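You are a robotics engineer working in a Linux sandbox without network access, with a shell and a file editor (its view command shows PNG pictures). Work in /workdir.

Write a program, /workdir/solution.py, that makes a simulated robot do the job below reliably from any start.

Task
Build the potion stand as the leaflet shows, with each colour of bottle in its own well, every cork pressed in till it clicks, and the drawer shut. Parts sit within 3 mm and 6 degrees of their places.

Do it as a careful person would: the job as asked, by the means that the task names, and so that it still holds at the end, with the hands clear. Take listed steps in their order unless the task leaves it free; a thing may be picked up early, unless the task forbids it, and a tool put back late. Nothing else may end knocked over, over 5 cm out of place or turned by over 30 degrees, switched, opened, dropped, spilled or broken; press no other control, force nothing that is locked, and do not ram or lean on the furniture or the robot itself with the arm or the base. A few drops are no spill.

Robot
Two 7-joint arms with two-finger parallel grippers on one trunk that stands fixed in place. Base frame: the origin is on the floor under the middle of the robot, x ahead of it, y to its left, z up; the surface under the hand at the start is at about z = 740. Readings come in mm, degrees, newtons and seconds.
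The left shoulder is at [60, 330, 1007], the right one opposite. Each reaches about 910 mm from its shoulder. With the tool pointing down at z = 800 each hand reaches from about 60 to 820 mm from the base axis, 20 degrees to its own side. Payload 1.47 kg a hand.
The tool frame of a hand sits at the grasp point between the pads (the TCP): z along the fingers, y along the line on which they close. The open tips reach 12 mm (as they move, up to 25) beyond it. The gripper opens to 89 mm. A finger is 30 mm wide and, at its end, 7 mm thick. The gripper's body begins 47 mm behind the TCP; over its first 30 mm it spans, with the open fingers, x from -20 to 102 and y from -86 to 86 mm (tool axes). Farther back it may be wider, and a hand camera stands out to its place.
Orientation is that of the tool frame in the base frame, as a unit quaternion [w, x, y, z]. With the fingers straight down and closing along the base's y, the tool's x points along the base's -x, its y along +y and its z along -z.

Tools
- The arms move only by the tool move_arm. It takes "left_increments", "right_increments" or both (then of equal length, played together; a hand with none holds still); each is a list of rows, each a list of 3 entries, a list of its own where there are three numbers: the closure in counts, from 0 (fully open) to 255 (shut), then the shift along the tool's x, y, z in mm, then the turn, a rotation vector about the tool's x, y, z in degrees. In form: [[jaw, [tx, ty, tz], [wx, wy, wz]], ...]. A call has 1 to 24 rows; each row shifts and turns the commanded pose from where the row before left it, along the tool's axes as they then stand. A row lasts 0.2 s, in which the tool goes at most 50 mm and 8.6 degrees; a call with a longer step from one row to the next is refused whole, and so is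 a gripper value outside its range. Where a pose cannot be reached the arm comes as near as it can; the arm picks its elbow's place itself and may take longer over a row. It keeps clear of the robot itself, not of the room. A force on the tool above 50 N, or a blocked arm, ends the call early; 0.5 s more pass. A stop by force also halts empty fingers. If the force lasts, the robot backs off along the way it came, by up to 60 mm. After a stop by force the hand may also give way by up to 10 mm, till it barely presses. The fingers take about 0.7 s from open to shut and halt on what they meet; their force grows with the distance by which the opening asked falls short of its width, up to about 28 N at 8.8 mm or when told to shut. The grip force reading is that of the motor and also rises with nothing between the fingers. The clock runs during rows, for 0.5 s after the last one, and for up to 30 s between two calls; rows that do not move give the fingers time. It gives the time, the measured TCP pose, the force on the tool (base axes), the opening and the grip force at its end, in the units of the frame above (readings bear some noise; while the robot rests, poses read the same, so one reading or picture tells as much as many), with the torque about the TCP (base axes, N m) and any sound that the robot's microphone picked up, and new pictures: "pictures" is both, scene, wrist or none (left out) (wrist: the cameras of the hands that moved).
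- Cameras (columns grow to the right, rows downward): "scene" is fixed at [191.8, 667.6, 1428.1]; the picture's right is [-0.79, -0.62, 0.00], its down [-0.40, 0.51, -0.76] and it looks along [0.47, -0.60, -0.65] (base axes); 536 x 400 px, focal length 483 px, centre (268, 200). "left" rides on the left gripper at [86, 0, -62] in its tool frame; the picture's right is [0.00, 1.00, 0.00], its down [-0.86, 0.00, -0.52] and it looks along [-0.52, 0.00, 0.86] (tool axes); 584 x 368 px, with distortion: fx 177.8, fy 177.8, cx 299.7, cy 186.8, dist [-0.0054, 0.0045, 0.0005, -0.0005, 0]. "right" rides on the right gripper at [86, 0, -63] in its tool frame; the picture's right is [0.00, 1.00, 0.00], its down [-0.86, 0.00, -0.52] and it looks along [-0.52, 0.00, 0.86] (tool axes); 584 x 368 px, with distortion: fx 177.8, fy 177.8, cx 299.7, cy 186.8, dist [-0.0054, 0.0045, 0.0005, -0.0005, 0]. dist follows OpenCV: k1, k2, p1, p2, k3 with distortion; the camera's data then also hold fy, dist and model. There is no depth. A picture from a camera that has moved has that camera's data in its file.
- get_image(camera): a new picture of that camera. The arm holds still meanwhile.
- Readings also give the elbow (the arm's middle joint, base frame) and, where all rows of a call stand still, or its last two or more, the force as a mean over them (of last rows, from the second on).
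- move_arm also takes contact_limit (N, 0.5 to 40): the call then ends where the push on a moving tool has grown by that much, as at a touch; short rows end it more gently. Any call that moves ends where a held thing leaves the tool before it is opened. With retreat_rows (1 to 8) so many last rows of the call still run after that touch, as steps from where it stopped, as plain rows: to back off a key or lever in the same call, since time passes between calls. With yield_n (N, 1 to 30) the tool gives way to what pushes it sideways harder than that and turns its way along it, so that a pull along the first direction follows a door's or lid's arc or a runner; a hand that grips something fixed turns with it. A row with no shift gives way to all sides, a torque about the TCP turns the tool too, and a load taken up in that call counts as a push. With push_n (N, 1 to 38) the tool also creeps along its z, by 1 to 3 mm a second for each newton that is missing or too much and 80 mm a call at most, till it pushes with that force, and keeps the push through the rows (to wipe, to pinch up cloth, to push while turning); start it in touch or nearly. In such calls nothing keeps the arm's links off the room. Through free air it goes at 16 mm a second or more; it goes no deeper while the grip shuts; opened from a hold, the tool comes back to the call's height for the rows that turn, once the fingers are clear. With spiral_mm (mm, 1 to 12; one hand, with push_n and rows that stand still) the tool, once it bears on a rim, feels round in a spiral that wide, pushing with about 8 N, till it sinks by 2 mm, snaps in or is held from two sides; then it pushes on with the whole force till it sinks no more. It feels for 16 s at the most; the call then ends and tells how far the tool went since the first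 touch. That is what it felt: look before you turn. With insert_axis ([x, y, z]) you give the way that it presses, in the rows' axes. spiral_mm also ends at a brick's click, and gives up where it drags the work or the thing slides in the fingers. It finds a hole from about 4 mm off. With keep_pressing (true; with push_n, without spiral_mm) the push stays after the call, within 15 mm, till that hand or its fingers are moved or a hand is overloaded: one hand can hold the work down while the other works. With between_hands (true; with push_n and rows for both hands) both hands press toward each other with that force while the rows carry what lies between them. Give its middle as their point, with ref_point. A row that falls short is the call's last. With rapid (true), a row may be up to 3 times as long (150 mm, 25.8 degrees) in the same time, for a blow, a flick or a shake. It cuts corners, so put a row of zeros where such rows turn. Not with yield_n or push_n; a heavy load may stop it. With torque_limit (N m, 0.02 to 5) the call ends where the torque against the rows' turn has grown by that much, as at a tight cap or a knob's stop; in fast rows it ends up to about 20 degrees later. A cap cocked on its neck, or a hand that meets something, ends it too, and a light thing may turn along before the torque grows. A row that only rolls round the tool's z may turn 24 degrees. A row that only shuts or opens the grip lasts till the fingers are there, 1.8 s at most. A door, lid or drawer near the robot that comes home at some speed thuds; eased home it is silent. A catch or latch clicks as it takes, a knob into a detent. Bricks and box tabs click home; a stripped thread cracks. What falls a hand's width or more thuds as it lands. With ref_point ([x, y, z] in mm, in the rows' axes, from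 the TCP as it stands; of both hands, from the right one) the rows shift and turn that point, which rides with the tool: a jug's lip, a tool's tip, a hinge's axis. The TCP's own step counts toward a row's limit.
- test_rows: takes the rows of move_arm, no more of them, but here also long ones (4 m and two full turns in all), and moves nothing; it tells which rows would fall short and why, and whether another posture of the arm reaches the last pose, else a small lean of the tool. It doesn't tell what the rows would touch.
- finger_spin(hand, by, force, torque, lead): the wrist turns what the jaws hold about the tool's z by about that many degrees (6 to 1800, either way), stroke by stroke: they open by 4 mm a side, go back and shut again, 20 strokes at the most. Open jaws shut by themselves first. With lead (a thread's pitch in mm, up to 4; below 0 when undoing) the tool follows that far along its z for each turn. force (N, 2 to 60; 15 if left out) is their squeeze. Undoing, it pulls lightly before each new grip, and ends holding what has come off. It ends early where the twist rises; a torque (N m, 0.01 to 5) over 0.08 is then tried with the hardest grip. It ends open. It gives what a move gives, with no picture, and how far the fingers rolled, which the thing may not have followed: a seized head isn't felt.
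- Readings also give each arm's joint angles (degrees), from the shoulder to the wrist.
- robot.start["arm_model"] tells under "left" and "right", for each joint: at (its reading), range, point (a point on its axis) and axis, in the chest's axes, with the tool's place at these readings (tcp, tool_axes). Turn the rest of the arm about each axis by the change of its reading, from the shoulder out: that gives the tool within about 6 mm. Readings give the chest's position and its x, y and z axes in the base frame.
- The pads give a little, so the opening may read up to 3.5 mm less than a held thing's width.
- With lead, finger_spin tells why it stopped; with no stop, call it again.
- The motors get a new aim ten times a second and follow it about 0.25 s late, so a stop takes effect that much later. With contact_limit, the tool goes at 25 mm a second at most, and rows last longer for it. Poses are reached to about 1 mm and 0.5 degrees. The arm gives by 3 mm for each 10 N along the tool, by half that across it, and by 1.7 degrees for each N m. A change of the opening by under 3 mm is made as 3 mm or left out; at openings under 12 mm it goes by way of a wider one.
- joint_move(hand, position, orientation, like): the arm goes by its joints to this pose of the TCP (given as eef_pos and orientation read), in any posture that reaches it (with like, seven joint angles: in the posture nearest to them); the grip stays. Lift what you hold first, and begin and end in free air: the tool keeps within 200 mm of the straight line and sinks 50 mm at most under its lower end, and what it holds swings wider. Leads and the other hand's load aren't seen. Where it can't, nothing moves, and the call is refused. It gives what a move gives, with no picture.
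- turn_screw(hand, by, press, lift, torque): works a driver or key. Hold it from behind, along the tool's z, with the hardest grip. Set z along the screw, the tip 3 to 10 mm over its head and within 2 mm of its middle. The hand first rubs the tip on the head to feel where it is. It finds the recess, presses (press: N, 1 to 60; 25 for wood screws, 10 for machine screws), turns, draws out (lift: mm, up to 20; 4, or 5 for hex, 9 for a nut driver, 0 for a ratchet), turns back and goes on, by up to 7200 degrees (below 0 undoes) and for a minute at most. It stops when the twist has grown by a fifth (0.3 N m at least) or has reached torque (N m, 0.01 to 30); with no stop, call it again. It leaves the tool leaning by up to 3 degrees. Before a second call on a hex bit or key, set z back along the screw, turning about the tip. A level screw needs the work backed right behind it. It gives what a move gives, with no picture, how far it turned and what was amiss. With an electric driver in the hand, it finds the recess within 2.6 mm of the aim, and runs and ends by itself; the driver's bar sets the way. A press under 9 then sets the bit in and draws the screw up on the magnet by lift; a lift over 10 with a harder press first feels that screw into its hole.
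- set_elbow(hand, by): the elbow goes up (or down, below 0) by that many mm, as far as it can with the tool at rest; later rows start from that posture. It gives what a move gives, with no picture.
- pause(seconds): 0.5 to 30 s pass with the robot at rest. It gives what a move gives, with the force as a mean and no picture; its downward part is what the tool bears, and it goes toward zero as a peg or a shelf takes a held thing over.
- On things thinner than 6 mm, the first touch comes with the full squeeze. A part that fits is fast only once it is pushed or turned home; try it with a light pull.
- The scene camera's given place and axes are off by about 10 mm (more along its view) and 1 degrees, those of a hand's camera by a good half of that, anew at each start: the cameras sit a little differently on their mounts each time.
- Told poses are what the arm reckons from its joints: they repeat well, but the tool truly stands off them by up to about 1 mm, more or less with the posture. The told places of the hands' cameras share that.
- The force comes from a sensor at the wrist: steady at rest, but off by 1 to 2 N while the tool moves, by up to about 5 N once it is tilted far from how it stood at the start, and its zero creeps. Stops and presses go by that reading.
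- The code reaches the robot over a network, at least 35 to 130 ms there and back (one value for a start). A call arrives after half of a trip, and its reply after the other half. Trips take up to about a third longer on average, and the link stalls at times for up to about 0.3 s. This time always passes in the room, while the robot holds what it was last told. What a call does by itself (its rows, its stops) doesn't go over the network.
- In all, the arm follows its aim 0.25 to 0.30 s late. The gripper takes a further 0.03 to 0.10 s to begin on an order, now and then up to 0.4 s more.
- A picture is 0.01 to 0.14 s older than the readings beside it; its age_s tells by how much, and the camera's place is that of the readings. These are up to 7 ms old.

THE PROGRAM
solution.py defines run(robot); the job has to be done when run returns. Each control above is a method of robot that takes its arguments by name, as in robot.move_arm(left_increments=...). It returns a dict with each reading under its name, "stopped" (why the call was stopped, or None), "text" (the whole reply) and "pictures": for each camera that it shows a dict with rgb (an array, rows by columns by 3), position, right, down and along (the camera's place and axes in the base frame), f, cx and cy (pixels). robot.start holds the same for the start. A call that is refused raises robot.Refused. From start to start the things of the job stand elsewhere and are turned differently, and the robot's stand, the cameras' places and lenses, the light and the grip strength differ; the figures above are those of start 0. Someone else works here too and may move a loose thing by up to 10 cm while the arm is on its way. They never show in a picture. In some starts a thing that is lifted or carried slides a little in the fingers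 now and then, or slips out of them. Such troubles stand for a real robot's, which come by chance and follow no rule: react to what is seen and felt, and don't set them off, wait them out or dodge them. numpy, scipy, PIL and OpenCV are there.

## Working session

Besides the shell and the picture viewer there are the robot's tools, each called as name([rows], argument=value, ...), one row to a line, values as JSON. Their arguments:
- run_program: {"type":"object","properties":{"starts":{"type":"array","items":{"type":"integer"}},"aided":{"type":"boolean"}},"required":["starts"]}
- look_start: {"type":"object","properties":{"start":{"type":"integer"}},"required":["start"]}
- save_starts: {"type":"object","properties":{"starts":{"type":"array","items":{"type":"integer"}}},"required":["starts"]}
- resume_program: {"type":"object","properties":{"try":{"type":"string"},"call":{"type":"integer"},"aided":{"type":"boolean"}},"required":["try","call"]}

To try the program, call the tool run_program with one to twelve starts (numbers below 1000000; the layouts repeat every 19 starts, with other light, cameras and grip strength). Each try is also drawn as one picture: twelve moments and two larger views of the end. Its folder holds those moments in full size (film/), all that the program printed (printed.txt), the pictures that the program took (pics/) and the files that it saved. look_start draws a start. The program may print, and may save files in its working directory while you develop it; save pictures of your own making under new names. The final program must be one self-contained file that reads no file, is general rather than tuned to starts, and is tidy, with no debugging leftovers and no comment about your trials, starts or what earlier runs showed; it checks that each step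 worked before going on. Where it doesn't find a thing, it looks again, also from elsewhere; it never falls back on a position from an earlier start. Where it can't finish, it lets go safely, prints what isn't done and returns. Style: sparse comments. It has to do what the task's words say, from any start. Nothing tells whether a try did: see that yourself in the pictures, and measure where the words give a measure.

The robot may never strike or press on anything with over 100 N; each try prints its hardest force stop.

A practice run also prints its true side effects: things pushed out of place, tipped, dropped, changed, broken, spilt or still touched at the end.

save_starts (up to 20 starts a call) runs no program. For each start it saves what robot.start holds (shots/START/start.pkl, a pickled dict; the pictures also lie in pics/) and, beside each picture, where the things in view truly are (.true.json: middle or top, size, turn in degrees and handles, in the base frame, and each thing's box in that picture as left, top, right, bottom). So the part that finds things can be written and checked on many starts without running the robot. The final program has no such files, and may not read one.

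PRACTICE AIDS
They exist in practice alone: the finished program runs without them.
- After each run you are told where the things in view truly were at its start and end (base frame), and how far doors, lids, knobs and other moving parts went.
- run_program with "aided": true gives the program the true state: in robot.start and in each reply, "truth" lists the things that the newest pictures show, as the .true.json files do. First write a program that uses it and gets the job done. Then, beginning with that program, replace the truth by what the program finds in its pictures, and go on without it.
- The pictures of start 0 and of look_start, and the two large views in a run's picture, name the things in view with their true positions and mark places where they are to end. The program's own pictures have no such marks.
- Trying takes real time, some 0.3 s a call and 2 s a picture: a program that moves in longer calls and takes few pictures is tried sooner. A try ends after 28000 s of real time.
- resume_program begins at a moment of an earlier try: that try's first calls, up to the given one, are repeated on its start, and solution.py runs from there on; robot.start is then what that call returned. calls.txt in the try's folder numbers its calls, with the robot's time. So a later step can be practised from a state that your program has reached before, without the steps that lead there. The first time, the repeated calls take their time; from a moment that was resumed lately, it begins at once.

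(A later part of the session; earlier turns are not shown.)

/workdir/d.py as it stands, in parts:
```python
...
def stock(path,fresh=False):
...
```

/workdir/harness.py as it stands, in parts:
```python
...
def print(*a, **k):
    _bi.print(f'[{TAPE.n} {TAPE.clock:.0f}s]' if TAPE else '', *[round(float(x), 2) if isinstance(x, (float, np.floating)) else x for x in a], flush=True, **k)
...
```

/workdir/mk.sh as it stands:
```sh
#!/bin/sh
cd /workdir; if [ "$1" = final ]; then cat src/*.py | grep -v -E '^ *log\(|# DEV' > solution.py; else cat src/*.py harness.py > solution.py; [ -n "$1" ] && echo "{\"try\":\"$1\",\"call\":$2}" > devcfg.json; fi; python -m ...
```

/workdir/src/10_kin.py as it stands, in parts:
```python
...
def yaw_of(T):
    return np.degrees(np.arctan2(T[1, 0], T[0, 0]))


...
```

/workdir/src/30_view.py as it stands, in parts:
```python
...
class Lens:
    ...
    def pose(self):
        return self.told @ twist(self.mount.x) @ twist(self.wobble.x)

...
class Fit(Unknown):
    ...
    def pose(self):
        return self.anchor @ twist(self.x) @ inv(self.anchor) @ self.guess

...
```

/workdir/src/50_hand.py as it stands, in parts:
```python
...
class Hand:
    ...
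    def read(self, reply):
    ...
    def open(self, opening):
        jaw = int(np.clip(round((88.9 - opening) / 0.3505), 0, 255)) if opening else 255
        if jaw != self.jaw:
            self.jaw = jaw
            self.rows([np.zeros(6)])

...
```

```bash
cd /workdir && sed -n 260,650p src/80_build.py
```

```text
                        self.around_seat(thing, ignore))

    def free_places(self, thing):
        """Poses in which a part can be set down on the mat, away from the rest; the nearest first."""
        porch = box((-150, 75), span(0, 95), (0, 50), self.base.pose)
        solids = joined(self.solids([thing]), porch)
        radius = np.ptp(corners(thing.shape.boxes), axis=0).max() / 2
        P = carry(self.board.pose, patch((-170, 60), span(0, 320), 20))
        room = point_gaps(P + 3 * UP, solids).min(1) - radius
        cost = np.linalg.norm(P - carry(self.base.pose, (-120, 0, 0)), axis=1) + np.linalg.norm(P - thing.pose[:3, 3], axis=1) / 2
        chosen = []
        for i in np.argsort(cost - 6 * np.minimum(room, 35)):
            if room[i] > 3 and len(chosen) < 6 and all(np.linalg.norm(P[i] - p) > 70 for p in chosen):
                chosen.append(P[i])
        rest = resting(thing)[0]
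        if thing.shape is CORK and thing.pose[2, 2] < -0.7:
            rest = shift(z=13.5) @ spin("y", 125)
        return [[frame(p + 0.5 * UP) @ spin("z", a) @ rest for a in range(0, 360, 360 if thing.shape is BOTTLE else 45)]
                for p in chosen]

    def detour(self, thing):
        """A transfer to a place from which the part can be seated; None if there is none."""
        obstacles = self.obstacles([thing])
        for poses in self.free_places(thing) if any(self.picks(thing, obstacles)) else ():
            options = []
            for pose in poses:
                there = Transfer(self.hands, thing.shape, thing.pose, pose, 30 * UP, obstacles, obstacles, False)
                if there.pick:
                    options.append((there.cost + min(20, self.plan(thing, pose).cost), there))
            if options:
                return min(options, key=lambda o: o[0])[1]
        return None

    def takers(self, giver, hold, thing):
        """The grips by which the other hand can take a part out of this hold, each with its cost of seating it."""
        taker, (goal, way), options = self.other(giver), self.goal(thing), []
        for grip, twin in product(GRIPS[thing.shape], alike(thing.shape, np.eye(4))):
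            turned = Grip(twin @ grip.pose @ shift(z=tip_reach(grip.width)), grip.width, grip.cost, grip.seats)
            if box_gap(turned.swept(taker, 12), hold.swept(giver, 9)) > 5:
                puts = stances(taker, grip, thing.shape, goal, way, self.around_seat(thing), (9, 4)) if grip.seats else []
                options.append((min(best_stance(puts, 1)[0], 12 + grip.cost + 3 * grip.seats), turned))
        return sorted(options, key=lambda o: o[0])

    def picks(self, thing, obstacles):
        """Yields the stances in which a hand can take a loose part, the best first."""
        options = [s for hand, grip in product(self.hands, GRIPS[thing.shape])
                   for s in stances(hand, grip, thing.shape, thing.pose, 26 * UP, obstacles, (16, 9, 5), (0, 1, 2.2))[:3]]
        return (s for s in sorted(options, key=lambda s: s.cost) if s.q is not None)

    def relay(self, thing):
        """The best way to pick a part up for handing it over, or None. The tips may touch what it lies on."""
        costs = [(2 * s.cost + s.hand.chain.strain(s.q).max() / 2 + cost, s)
                 for s in islice(self.picks(thing, placed(self.obstacles([thing]), shift(z=-1.6))), 12)
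                 for cost, _ in self.takers(s.hand, s.grip, thing)[:1]]
        return min(costs, key=lambda c: c[0], default=(0, None))[1]

    def shut_in(self):
        """Bottles and corks near the stand that no hand could take once it is built."""
        built = joined(*[placed(t.shape.boxes, self.base.pose @ t.seat) for t in self.parts if t.shape is not CORK])
        return [t for t in self.loose() if t.shape in ROUND and gap(t.pose, self.base.pose)[0] < 170
                and not any(self.picks(t, joined(self.obstacles(self.loose()), built)))]

    def in_the_way(self, thing):
        """Loose parts that lie on the way to a part's seat."""
        goal, way = self.goal(thing)
        path = joined(*[placed(thing.shape.boxes, moved(goal, way * t)) for t in (0, 0.5, 1)])
        return [t for t in self.loose() if t is not thing and box_gap(t.boxes(), path) < 4]

    # -------------------------------------------------------------- handling

    def approach(self, stance, pose, q):
        self.stance = stance
        self.make_room(stance.hand, stance.q)
        self.travel(stance.hand, pose, q)

    def pick(self, thing, stance):
        hand, believed = stance.hand, thing.pose
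        log("pick", thing.name, tell(stance))
        hand.open(stance.opening)
        self.approach(stance, stance.off, stance.q[1])
        self.confirm(thing, self.look(hand))
        self.grasp(thing, stance, thing.pose @ inv(believed), stance.obstacles)
        hand.go(moved(hand.aimed, stance.way), 6)

    def grasp(self, thing, stance, correction, obstacles):
        hand, grip, goal = stance.hand, stance.grip, correction @ stance.pose
        if box_gap(placed(hand.boxes(stance.opening, grip.width), goal), obstacles) < -0.5:
            raise Trouble(f"the {thing.name} lies otherwise than was thought")
        hand.go(goal @ shift(z=-32))
        if not hand.line(goal, contact_limit=6) and gap(hand.pose, goal)[0] > 4:
            hand.line(goal @ shift(z=-45))
            thing.lost = not self.holder(thing)
            raise Trouble(f"the fingers met something at the {thing.name}")
        hand.open(0)
        log("closed", hand.opening, grip.width, untwist(inv(goal) @ hand.pose), hand.force, *sound(hand))
        if not max(grip.width - 4, 0.3 * grip.width) < hand.opening < grip.width + 2.5:
            hand.open(stance.opening + 4)
            hand.line(goal @ shift(z=-45))
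            thing.lost = not self.holder(thing)
            raise Trouble(f"the fingers missed the {thing.name}")
        slip = untwist(inv(correction @ stance.at @ grip.pose) @ hand.pose) * (1, 0, 1, 0, 1, 0)
        thing.pose = hand.pose @ inv(grip.pose @ twist(slip))
        hand.take(thing, grip.seats)

    def hand_over(self, giver):
        """Passes the held part to the other hand; says whether there was a way."""
        thing, taker, hold = giver.load, self.other(giver), self.held_grip(giver)
        pairs = (meeting(giver, hold, taker, grip, self.board.pose[2, 3], self.obstacles([thing]))
                 for _, grip in self.takers(giver, hold, thing)[:5])
        give, take = next((pair for pair in pairs if pair), (None, None))
        if give is None:
            return False
        log("hand over", tell(give), tell(take), take.grip.seats)
        self.approach(give, give.pose, give.q[0])
        self.stance = take
        taker.open(take.opening)
        self.travel(taker, take.off, take.q[1], may_park=False)
        fit = self.fit_part([self.look(h) for h in self.hands], thing, self.solids([thing]))
        log("held", fit.support, untwist(inv(thing.pose) @ fit.pose))
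        if fit.support > 0.42:
            thing.pose, giver.grip = fit.pose, inv(giver.pose) @ fit.pose
        self.grasp(thing, take, thing.pose @ inv(take.at), giver.solid())
        self.release(give)
        return True

    def release(self, stance):
        hand = stance.hand
        hand.let_go()
        hand.open(stance.opening)
        hand.go(hand.aimed @ shift(z=-45), 10)

    def set_down(self, stance):
        hand, thing = stance.hand, stance.hand.load
        log("set down", tell(stance), stance.at[:3, 3])
        goal = stance.at @ inv(hand.grip)
        self.approach(stance, moved(goal, stance.way), stance.q[2])
        hand.line(moved(goal, -3 * UP), 2.5, contact_limit=2.5)
        self.release(stance)
        thing.lost = True

    def drag(self, thing):
        """Draws a part that no grip reaches toward free room, under the shut fingertips; says if there was a way."""
        boxes, solids, obstacles = thing.boxes(), self.solids([thing]), self.obstacles([thing])
        above = corners(boxes).mean(0) + 200 * UP
        top = above - min(200, first_hit(above, -UP[None], boxes)[0]) * UP

        def room(way):
            gaps = [box_gap(placed(boxes, frame(way * t)), solids) for t in (0.15, 0.4, 0.7, 1)]
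            return gaps[-1] + 3 * min(0, *gaps) + min(0, carry(inv(self.board.pose), top + way)[0] + 170)

        for way in sorted([turn("z", a) @ (45, 0, 0) for a in range(0, 360, 15)], key=room, reverse=True)[:6]:
            options = [Stance(hand, Grip(aim(a, pitch), 0, pitch / 10, False), frame(top), way, obstacles, [2])
                       for hand, a, pitch in product(self.hands, range(0, 360, 30), (0, 25))]
            _, stance = best_stance(sorted([s for s in options if s.cost < np.inf], key=lambda s: s.cost))
            if stance and room(way) > 0:
                hand = stance.hand
                log("drag", thing.name, tell(stance), top, way, room(way))
                hand.open(0)
                self.approach(stance, stance.off, stance.q[1])
                self.confirm(thing, self.look(hand))
                thing.lost = True
                if not hand.line(moved(stance.pose, -5 * UP), 3, contact_limit=2):
                    hand.line(moved(hand.aimed, -2.3 * UP))
                    hand.line(moved(hand.aimed, way), 3, contact_limit=10)
                hand.go(hand.aimed @ shift(z=-45))
                return True
        return False

    def insert(self, stance):
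        """Lines the held part up by eye, then feels for its seat with light touches."""
        hand, thing = stance.hand, stance.hand.load
        log("insert", tell(stance))
        variant, out, engaged = inv(self.goal(thing)[0]) @ stance.at, unit(stance.way), self.engagement(thing)

        def final():
            return self.goal(thing)[0] @ variant @ inv(hand.grip)

        before = moved(final(), stance.way)
        higher = self.straight(hand, stance.q[2], before, moved(before, 15 * UP), hand.boxes(), stance.obstacles, 0)
        self.approach(stance, *((before, stance.q[2]) if higher is None else (moved(before, 15 * UP), higher)))
        for attempt in range(6):
            if attempt % 2 == 0:
                self.watch(self.other(hand), thing, final(), afresh=attempt > 0)
            if not self.measure(thing):
                self.watch(self.other(hand), thing, final())
                self.measure(thing)
            for _ in range(3):
                if box_gap(placed(hand.boxes(), final()), self.around_seat(thing)) < -1:
                    raise Trouble(f"the {thing.name} has shifted too far in the fingers")
                hover = moved(final(), (engaged + 4) * out)
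                distance, angle = gap(hand.pose, hover)
                if distance < 2.5 and angle < 1.5:
                    break
                if distance > 45:
                    raise Trouble("the stand has been moved")
                if distance > 8:
                    hand.go(moved(hover, 7 * out), 5, contact_limit=6)
                hand.line(hover, 3, contact_limit=4)
                self.measure(thing)
            if self.feel(hand, final(), out, engaged, attempt):
                if not self.measure(thing) or self.deep_enough(thing, inv(variant), out):
                    return
            hand.go(moved(hand.aimed, (engaged + 4 - (hand.aimed - final())[:3, 3] @ out) * out), 5)
        raise Trouble(f"the {thing.name} won't go in")

    def deep_enough(self, thing, variant, out):
        short = (carry(thing.pose @ variant, JOINTS[thing.shape]) - carry(self.goal(thing)[0], JOINTS[thing.shape])) @ out
        log("short", short)
        return short.max() < 3

    def feel(self, hand, goal, out, level, attempt):
        """Light touches on a widening spiral; whatever depth one of them gains is kept for the next."""
        thing = hand.load
        part, top = goal @ hand.grip, level
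        for k in range(6):
            radius, angle = (0.22 + 0.07 * attempt) * np.sqrt(k), 2.4 * (k + 6 * attempt)
            a, b, c = radius * np.array([np.cos(angle), np.sin(angle), 0.5 * np.sin(2.2 * angle)])
            nudged = part @ twist((0, a, b / 2, 0, 0, 0) if thing is self.drawer else (a, b, 0, 0, 0, c)) @ inv(hand.grip)
            hand.go(moved(nudged, (level + 3) * out))
            if hand.line(moved(nudged, 1.0 * out), 0.95, contact_limit=2 if thing is self.drawer else 3):
                hand.line(moved(nudged, -1.5 * out), 1, contact_limit=5)
            log("peck", untwist(inv(part) @ thing.pose), hand.force, bool(hand.stopped), *sound(hand))
            level = min(top, (hand.pose[:3, 3] - goal[:3, 3]) @ out)
            if level < min(2.2, top - 1):
                return True
        return False

    def shove(self, thing, out, room):
        """Pushes a part home with the shut fingers; says if it clicked."""
        options = [s for hand, grip in product(self.hands, PUSHES[thing.shape])
                   for s in stances(hand, grip, thing.shape, self.target(thing), room * out, self.around_seat(thing), [2])]
        _, stance = best_stance(sorted(options, key=lambda s: s.cost), 4)
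        if stance is None:
            raise Trouble(f"no way to push the {thing.name}")
        hand, clicks = stance.hand, stance.hand.clicks
        log("shove", tell(stance))
        hand.open(0)
        self.approach(stance, moved(stance.pose, room * out), stance.q[2])
        if thing is self.drawer:
            hand.line(moved(stance.pose, -0.7 * out), 2, contact_limit=10)
            log("pushed", hand.pose[:3, 3] - stance.pose[:3, 3], hand.force, hand.stopped, sound(hand))
        elif not hand.line(moved(stance.pose, -6 * out), 2, contact_limit=3) and gap(hand.pose, stance.pose)[0] < 7:
            log("touch", hand.pose[:3, 3] - stance.pose[:3, 3], hand.force, sound(hand))
            hand.press(-out, 46)
        hand.go(moved(stance.pose, 12 * out))
        hand.go(hand.aimed @ shift(z=-35))
        hand.open(30)
        return hand.clicks > clicks

    # -------------------------------------------------------------- the steps

    def move_aside(self, thing):
        detour = self.detour(thing)
        if detour:
            self.pick(thing, detour.pick)
            self.set_down(detour.put)
        return detour is not None

    @staticmethod
    def held_grip(hand):
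        return Grip(inv(hand.grip) @ shift(z=tip_reach(hand.width)), hand.width, 0, hand.seats)

    def held_stance(self, hand, poses, way, obstacles):
        """The best stance for putting the held part at one of these poses, gripped as it is."""
        options = [Stance(hand, self.held_grip(hand), at, way, obstacles, (9, 4)) for at in poses]
        return best_stance(sorted([s for s in options if s.cost < np.inf], key=lambda s: s.cost))[1]

    def carry_on(self, hand):
        """Seats the held part; if this grip won't do for that, hands it over or sets it down."""
        thing = hand.load
        goal, way = self.goal(thing)
        put = self.held_stance(hand, alike(thing.shape, goal), way, self.around_seat(thing))
        if put and hand.seats:
            self.seat(thing, put)
        elif thing.shape in ROUND or not self.hand_over(hand):
            self.seat(thing, put) if put else self.put_away(hand)

    def fetch(self, thing):
        """Picks a loose part up, or first moves what hinders that."""
        hindering = self.in_the_way(thing) + (self.shut_in() if thing.shape not in ROUND else [])
        if any(self.move_aside(t) for t in hindering):
            return
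        plan = self.plan(thing)
        if plan.pick:
            self.pick(thing, plan.pick)
            self.seat(thing, plan.put)
            return
        if (thing.shape in ROUND or (thing is self.drawer and thing.pose[2, 2] > 0.95)) and self.move_aside(thing):
            return
        stance = None if thing.shape in ROUND else self.relay(thing)
        if stance:
            self.pick(thing, stance)
        elif (thing.shape is BOTTLE and thing.pose[2, 2] > 0.9) or not self.drag(thing):
            near = sorted([(box_gap(t.boxes(), thing.boxes(), 60), t) for t in self.loose() if t is not thing], key=lambda n: n[0])
            if not any(self.move_aside(t) for distance, t in near[:2] if distance < 60):
                thing.lost, thing.tries = True, thing.tries + 3
                raise Trouble(f"no grip for the {thing.name}")

    def advance(self, thing):
        """Takes a part one stage nearer to its seat."""
        holder = next((h for h in self.hands if h.load), None)
        if holder:
            return self.carry_on(holder) if holder.load is thing else self.put_away(holder)
        if thing.placed:
            return self.settle(thing)
        if thing.shape is CORK:
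            self.choose_cork(thing)
        missing = [t for t in self.parts if t.lost and t.pose is not None] or [thing] * thing.lost
        return self.seek(missing[0]) if missing else self.fetch(thing)

    def choose_cork(self, cork):
        """Any cork fits any bottle: takes the handiest of those that lie about."""
        corks = [c for c in self.loose() if c.shape is CORK]
        if corks:
            best = min(corks, key=lambda c: self.plan(cork, c.pose, [c]).cost)
            cork.pose, cork.lost, best.pose, best.lost = best.pose, best.lost, cork.pose, cork.lost

    def put_away(self, hand):
        thing = hand.load
        poses = [T for poses in self.free_places(thing) for pose in poses for T in
                 ([pose @ spin("z", a) for a in range(0, 360, 30)] if thing.shape in ROUND else [pose])]
        drop = thing.pose[:3, 3] - corners(thing.boxes()).min(0)[2] * UP
        as_held = [frame(T[:3, 3] * (1, 1, 0) + (self.height(T[:3, 3]) + drop[2] + 0.5) * UP, thing.pose[:3, :3]) for T in poses]
        stance = (self.held_stance(hand, poses, 30 * UP, self.obstacles([thing]))
                  or self.held_stance(hand, as_held, 30 * UP, self.obstacles([thing])))
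        if stance is None:
            raise Trouble(f"no place to set the {thing.name} down")
        self.set_down(stance)

    def seat(self, thing, stance):
        self.insert(stance)
        self.release(stance)
        thing.pose, thing.placed = self.goal(thing)[0], True

    def sits(self, thing):
        error = untwist(inv(self.target(thing)) @ thing.pose)
        log("sits", thing.name, error)
        return np.linalg.norm(error[:3]) < 2.2 and np.linalg.norm(error[3:5]) < 5

    def settle(self, thing):
        """Pushes a part home where it needs that, and checks that it sits."""
        if thing is self.drawer:
            self.shove(thing, -self.base.pose[:3, 0], 36)
        if thing.shape is CORK and self.shove(thing, UP, 14):
            thing.pose, thing.done = self.target(thing), True
            return
        for hand in None, *self.hands:
            if hand:
                self.watch(hand, thing)
            seen = self.measure(thing)
            if seen and self.sits(thing):
                thing.done = thing.shape is not CORK
                thing.tries += 2 * (not thing.done)
                return
        thing.placed, thing.lost = seen and thing is self.drawer, not seen
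        raise Trouble(f"the {thing.name} doesn't sit right")

    def finish(self, thing):
        while not thing.done and thing.tries < 16 and all(host.done for host in thing.hosts):
            thing.tries, self.stance = thing.tries + 1, None
            try:
                self.advance(thing)
            except Trouble as trouble:
                print(trouble)
                log("TROUBLE", trouble)
                if self.stance:
                    self.stance.hand.failures.append(self.stance.pose)

    def build(self):
        self.calibrate()
        self.take_stock()
        for thing in self.parts:
            self.finish(thing)
        for hand in self.hands:
            if hand.load:
                with suppress(Trouble):
                    self.put_away(hand)
        self.park(*self.hands, *self.hands)
        print("not done:", [t.name for t in self.parts if not t.done])


def run(robot):
    Builder(robot).build()
```

```bash
cd /workdir && cat harness.py d.py tr.sh calls.py t31.py; ls runs | tr '\n' ' '
```

```text
# ================= development harness (not part of the final program)
import pickle as _pk, json as _js, os as _os, time as _tm, copy as _cp, traceback as _tb
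np.set_printoptions(precision=2, suppress=True, linewidth=170, legacy="1.25")
def _pack(r):
    if not isinstance(r, dict) or not r.get('pictures'): return r
    return dict(r, pictures={k: dict(p, rgb=cv2.imencode('.png', p['rgb'])[1]) for k, p in r['pictures'].items()})
def _unpack(r):
    if not isinstance(r, dict) or not r.get('pictures'): return r
    return dict(r, pictures={k: dict(p, rgb=cv2.imdecode(p['rgb'], 1)) for k, p in r['pictures'].items()})
def _load(path):
    out = []
    with open(path + '/log.pkl', 'rb') as f:
        while True:
            try: out.append(_pk.load(f))
            except Exception: return out
class EndOfLog(BaseException): pass
class _Refused(Exception): pass
class Tape:
    """Replays a log up to a call, then goes on with the live robot, recording."""
    def __init__(s, robot=None, path=None, upto=None):
        s.robot, s.n, s.clock = robot, 0, 0
        s.Refused = robot.Refused if robot else _Refused
        s.old = _load(path) if path else []
        if upto is not None: s.old = s.old[:upto + 1]
        s.start = _unpack(s.old[0]) if s.old else robot.start
        s.f = open('log.pkl', 'wb') if robot else None
        s.put(_pack(s.start))
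    def put(s, x):
        if s.f: _pk.dump(x, s.f); s.f.flush()
    def __getattr__(s, name):
        def call(**kw):
            s.n += 1
            if s.n < len(s.old):
                nm, k0, r = s.old[s.n]
                if nm != name or k0.get('hand', k0.get('camera')) != kw.get('hand', kw.get('camera')): raise EndOfLog(f'call {s.n}: log has {nm}, program wants {name}')
                s.put((nm, k0, r)); r = _unpack(r)
            elif s.robot is None: raise EndOfLog(f'end of log at {s.n}')
            else:
                try: r = getattr(s.robot, name)(**kw)
                except s.Refused as e: r = str(e)
                s.put((name, kw, _pack(r)))
            if isinstance(r, str): raise s.Refused(r)
            s.clock = r.get('clock', s.clock)
            return r
        return call
import builtins as _bi
TAPE = None
def print(*a, **k):
    _bi.print(f'[{TAPE.n} {TAPE.clock:.0f}s]' if TAPE else '', *[round(float(x), 2) if isinstance(x, (float, np.floating)) else x for x in a], flush=True, **k)
_LOG = None
def log(*a):
    global _LOG
    f = lambda x: round(float(x), 2) if isinstance(x, (float, np.floating)) else x.round(1) if isinstance(x, np.ndarray) else x
    if TAPE and TAPE.robot:
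        _LOG = _LOG or open('trace.txt', 'w')
        _bi.print(f'[{TAPE.n} {TAPE.clock:.0f}s]', *map(f, a), file=_LOG, flush=True)
    else: _bi.print(*map(f, a))
def sound(hand):
    return [l for l in hand.text.splitlines() if not l.startswith(("left", "right", "chest", "clock", "stopped in row"))]
def tell(s):
    z = s.pose[:3, 2]
    return f"{s.hand.side[0]} tilt{np.degrees(np.arccos(min(1, -z[2]))):.0f} az{np.degrees(np.arctan2(z[1], z[0])):.0f} cam{s.pose[2, 0]:.1f} room{s.room:.1f} +{s.opening - s.grip.width:.0f}"
_run = run
def run(robot):
    global TAPE
    cfg = _js.load(open('/workdir/devcfg.json'))
    resumed = robot.start.get('clock', 0) > 0
    TAPE = Tape(robot, '/workdir/runs/' + cfg['try'] if resumed else None, cfg['call'] if resumed else None)
    if _os.path.exists('/workdir/hook.py'): exec(open('/workdir/hook.py').read(), globals())
    t = _tm.time()
    try: _run(TAPE)
    except BaseException: _bi.print(_tb.format_exc())
    print('real time', _tm.time() - t, 'cpu', _tm.process_time())
_views = []
_om, _ol = Builder.measure, World.look
def _look(s, h):
    v = _ol(s, h); _views.append(v); del _views[:-2]
    _snap(s, 'look', h.side, _state(s), [])
    return v
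def _state(s): return [(t.name, None if t.pose is None else t.pose.copy(), t.lost, t.placed) for t in s.things]
def _snap(s, kind, name, pre, wob):
    if TAPE and TAPE.robot:
        with open('states.pkl', 'ab') as f:
            _pk.dump(dict(kind=kind, n=TAPE.n, thing=name, pre=pre, post=_state(s), wob=wob, white=[h.white for h in s.hands],
                          hands=[(h.pose, h.q, h.opening, h.mount.x, h.load and h.load.name, h.width) for h in s.hands]), f)
def _measure(s, thing, *a, **k):
    pre = _state(s)
    try: return _om(s, thing, *a, **k)
    finally: _snap(s, 'measure', thing and thing.name, pre, [v.wobble.x for v in _views])
World.look, Builder.measure = _look, _measure
"""All dev helpers in one namespace: exec(open('d.py').read())"""
exec(open('/workdir/dev.py').read())
exec(compile(open('/workdir/harness.py').read(),'harness.py','exec'))
import io,contextlib,os
def stock(path,fresh=False):
    path='/workdir/runs/'+path; c=path+'/stock.pkl'; b=Builder(Tape(None,path))
    if fresh or not os.path.exists(c):
        b.calibrate(); V=b.take_stock()
        pickle.dump(([(t.pose,t.lost) for t in b.things],[(h.mount.x,h.white) for h in b.hands]),open(c,'wb'))
    P,H=pickle.load(open(c,'rb'))[-2:]
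    for t,p in zip(b.things,P): t.pose,t.lost=p
    for h,p in zip(b.hands,H): h.mount.x,h.white=getattr(p[0],'x',p[0]),p[1]
    return b
def replay(path,upto=None,quiet=True):
    """Replays a run up to a call; returns the Builder and the views taken."""
    seen=[]; keep=[]
    o1,o2=World.look,Builder.__init__
    def look(s,h): v=o1(s,h); seen.append(v); v.n=s.robot.n; return v
    def init(s,r): keep.append(s); o2(s,r)
    World.look,Builder.__init__=look,init
    try:
        with contextlib.redirect_stdout(io.StringIO() if quiet else sys.stdout): _run(Tape(None,'/workdir/runs/'+path,upto))
    except (EndOfLog,Trouble) as e: print(e)
    World.look,Builder.__init__=o1,o2
    return keep[0],seen
_logs={}
def getlog(path):
    if path not in _logs: _logs[path]=_load('/workdir/runs/'+path)
    return _logs[path]
def states(path):
    out=[]
    with open(f'/workdir/runs/{path}/states.pkl','rb') as f:
        while True:
            try: out.append(pickle.load(f))
            except Exception: return out
def at(path,n,when='post',kind=None):
    """Builder, thing and views at the last measure/look up to call n."""
    S=[s for s in states(path) if s['n']<=n and kind in (None,s['kind'])][-1]; L=getlog(path); n=S['n']
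    class R: start=_unpack(L[0]); Refused=_Refused
    b=Builder(R); by={t.name:t for t in b.things}
    for t,(nm,p,l,pl) in zip(b.things,S[when]): t.pose,t.lost,t.placed,t.done=p,l,pl,pl
    for h,(p,q,o,m,ld,w),wh in zip(b.hands,S['hands'],S['white']):
        h.pose,h.aimed,h.q,h.opening,h.mount.x,h.width,h.white=p,p,q,o,m,w,wh
        if ld: h.load,h.grip=by[ld],inv(p)@by[ld].pose
    V=[]
    for k,w in zip((n-1,n),S['wob']) if S['kind']=='measure' else [(n,np.zeros(6))]:
        h=getattr(b,L[k][1]['camera'])
        v=View(_unpack(L[k][2])['pictures'][h.side],h.mount,joined(h.own_blockers(h.pose),grown(b.other(h).solid(),1))); v.white=h.white
        if when=='post': v.wobble.x=w
        V.append(v)
    return b,by.get(S['thing']),V
#!/bin/sh
# tr.sh RUN [from-call] [to-call] : compact trace
awk -v a=${2:-0} -v b=${3:-99999} '{n=substr($1,2)+0} n>=a && n<=b' /workdir/runs/$1/trace.txt | sed -E 's/ +/ /g; s/\[ /[/g; s/ \]/]/g; s/-0\. /0 /g; s/-0\.\]/0]/g; s/([0-9])\. /\1 /g; s/([0-9])\.\]/\1]/g' | cut -c1-170
exec(open('/workdir/d.py').read())
L=getlog(sys.argv[1])
for n in range(int(sys.argv[2]),int(sys.argv[3])+1):
    nm,k,r=L[n]
    if nm=='get_image': continue
    if isinstance(r,str): _bi.print(n,nm,'REFUSED',r[:150]); continue
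    sd=k.get('hand') or next((s for s in ('left','right') if s+'_increments' in k),None)
    if sd is None: continue
    f=lambda a:' '.join(f'{x:.0f}' for x in a)
    ex=[l[:110] for l in r['text'].splitlines() if not l.startswith(('left','right','chest','clock','stops so'))]
    _bi.print(n,f"{r['clock']:.0f}s",nm[:5],sd[0],len(k.get(sd+'_increments',[])),'p',f(r[sd+'_eef_pos']),'F',f(r[sd+'_wrist_force']),'o',r[sd+'_opening'],'q',f(r[sd+'_joint angles']),*ex)
exec(open('d.py').read())
run=sys.argv[1]; ims=[]
for n in map(int,sys.argv[3:]):
    b,th,V=at(run,n,'post','measure')
    for v in V:
        items=[(th.shape,th.pose)]+[(h.shape,h.pose) for h in th.hosts]
        ims.append(label(draw(v,items,scale=int(sys.argv[2]),others=b.solids([th,*th.hosts]),pad=22),n))
pack(ims,1500)
002_start1 003_start8 004_start8 005_start4 006_start4 007_start4 008_start0 008_start13 008_start5 008_start7 009_start0 009_start13 009_start5 009_start7 010_start5 011_start5 012_start5 013_start4 013_start9 014_start9 015_start9 016_start1 016_start4 017_start1 017_start2 017_start3 017_start4 018_start2 018_start4 019_start10 019_start2 019_start6 020_start0 020_start2 020_start3 020_start5 020_start7 020_start8 021_start3 022_start3 023_start3 024_start1 024_start11 024_start12 024_start13 024_start14 024_start15 024_start16 024_start17 024_start18 024_start9 
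```

```bash
cd /workdir && cat dev.py | head -80; cat > t50.py <<'EOF'
exec(open('d.py').read())
import time
for run in sys.argv[1:]:
    t=time.time()
    try:
        with contextlib.redirect_stdout(io.StringIO()) as f: b=stock(run,True)
    except BaseException as e:
        _bi.print(run,'EXC',repr(e)[:100]); continue
    s=int(run.split('start')[1])
    lines=[l for l in f.getvalue().splitlines() if l.startswith('hunt')]
    _bi.print(run,round(time.time()-t),'lost',[t.name for t in b.parts if t.lost], None if b.drawer.pose is None else (b.drawer.pose[:3,3].round(1), round(yaw_of(b.drawer.pose),1), b.drawer.pose[2,2].round(2)), lines)
EOF
(OMP_NUM_THREADS=1 python t50.py 020_start0 020_start2 020_start3 020_start5 020_start7 020_start8 > o1.txt 2>&1 &) ; OMP_NUM_THREADS=1 python t50.py 024_start1 024_start11 024_start12 024_start13 024_start9 > o2.txt 2>&1; cat o1.txt o2.txt
```

```text
import glob,pickle,json,time,sys
for _f in sorted(glob.glob('/workdir/src/*.py')): exec(compile(open(_f).read(),_f,'exec'))
np.set_printoptions(precision=2,suppress=True,linewidth=170)
def draw(view,items,scale=3,crop=True,gamma=0.7,others=None,reach=1.5,pad=25,flip=True):
    im=(255*(np.clip(view.image,0,255)/255)**gamma).astype(np.uint8)[:,:,::-1]
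    im=cv2.resize(im,None,fx=scale,fy=scale,interpolation=cv2.INTER_CUBIC); U=[]
    for k,(sh,T) in enumerate(items):
        o=joined(*[placed(grown(s.boxes,.6),t) for j,(s,t) in enumerate(items) if j!=k],*([] if others is None else [others]))
        P,uv,n,b,l=view.outline(sh,T,o)
        if not len(P): continue
        off,st=view.edges(uv,n,b,reach); U.append(uv)
        for p,a,s in zip(uv,off,st):
            cv2.circle(im,tuple(np.rint(((p+.5)*scale-.5)*16).astype(int)),16 if scale>2 else 10,(0,255,0) if s>.2 and abs(a)<.5 else (0,255,255) if s>.2 else (0,0,255),-1,cv2.LINE_AA,4)
    if crop and U:
        U=np.concatenate(U); a=(np.maximum(U.min(0)-pad,0)*scale).astype(int); b=((U.max(0)+pad)*scale).astype(int); im=im[a[1]:b[1],a[0]:b[0]]
    return np.ascontiguousarray(im[::-1,::-1] if flip and view.size[0]==584 else im)
def pack(ims,W=1900,name='/workdir/v/a.png'):
    out=np.zeros((9000,W,3),np.uint8); x=y=h=0
    for im in ims:
        im=im[:,:W]
        if x+im.shape[1]>W: x=0;y+=h+4;h=0
        out[y:y+im.shape[0],x:x+im.shape[1]]=im; x+=im.shape[1]+4; h=max(h,im.shape[0])
    cv2.imwrite(name,out[:y+h])
def label(im,t): cv2.putText(im,str(t),(3,14),0,0.5,(0,0,255),1); return im
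020_start0 EXC EndOfLog('call 12: log has pause, program wants joint_move')
020_start2 EXC EndOfLog('call 12: log has pause, program wants joint_move')
020_start3 EXC EndOfLog('call 15: log has pause, program wants joint_move')
020_start5 EXC EndOfLog('call 12: log has pause, program wants joint_move')
020_start7 EXC EndOfLog('call 12: log has pause, program wants joint_move')
020_start8 EXC EndOfLog('call 12: log has pause, program wants joint_move')
024_start1 27 lost [] (array([ 598.5, -358. ,  746.2]), 2.0, 1.0) ['hunt [ 598.5 -358.   746.2] [-0. -0.  1.] 0.84 1268.93 652.56']
024_start11 25 lost [] (array([ 655.9, -301.8,  745.9]), -106.9, 1.0) ['hunt [ 655.9 -301.8  745.9] [ 0. -0.  1.] 0.78 1337.93 592.07']
024_start12 34 lost [] (array([ 645.9, -267.4,  745.7]), 1.9, 1.0) ['hunt [764.4 134.1 757.3] [-0.3  0.1  0.9] 0.37 258.1 -19.43', 'hunt [ 645.9 -267.4  745.7] [-0. -0.  1.] 0.84 1143.2 583.75']
024_start13 24 lost [] (array([ 501.9, -262. ,  745.1]), -0.1, 1.0) ['hunt [ 501.9 -262.   745.1] [-0.  0.  1.] 0.73 1231.7 513.65']
024_start9 24 lost ['cork of the blue bottle'] (array([ 508.1, -272.7,  746. ]), 0.2, 1.0) ['hunt [ 508.1 -272.7  746. ] [-0.  0.  1.] 0.75 1266.65 559.58']
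```

```bash
cd /workdir && ls hook.py 2>/dev/null; ./mk.sh && free -m
```

```text
               total        used        free      shared  buff/cache   available
Mem:            3984         363        3270          13         575        3621
Swap:              0           0           0
```

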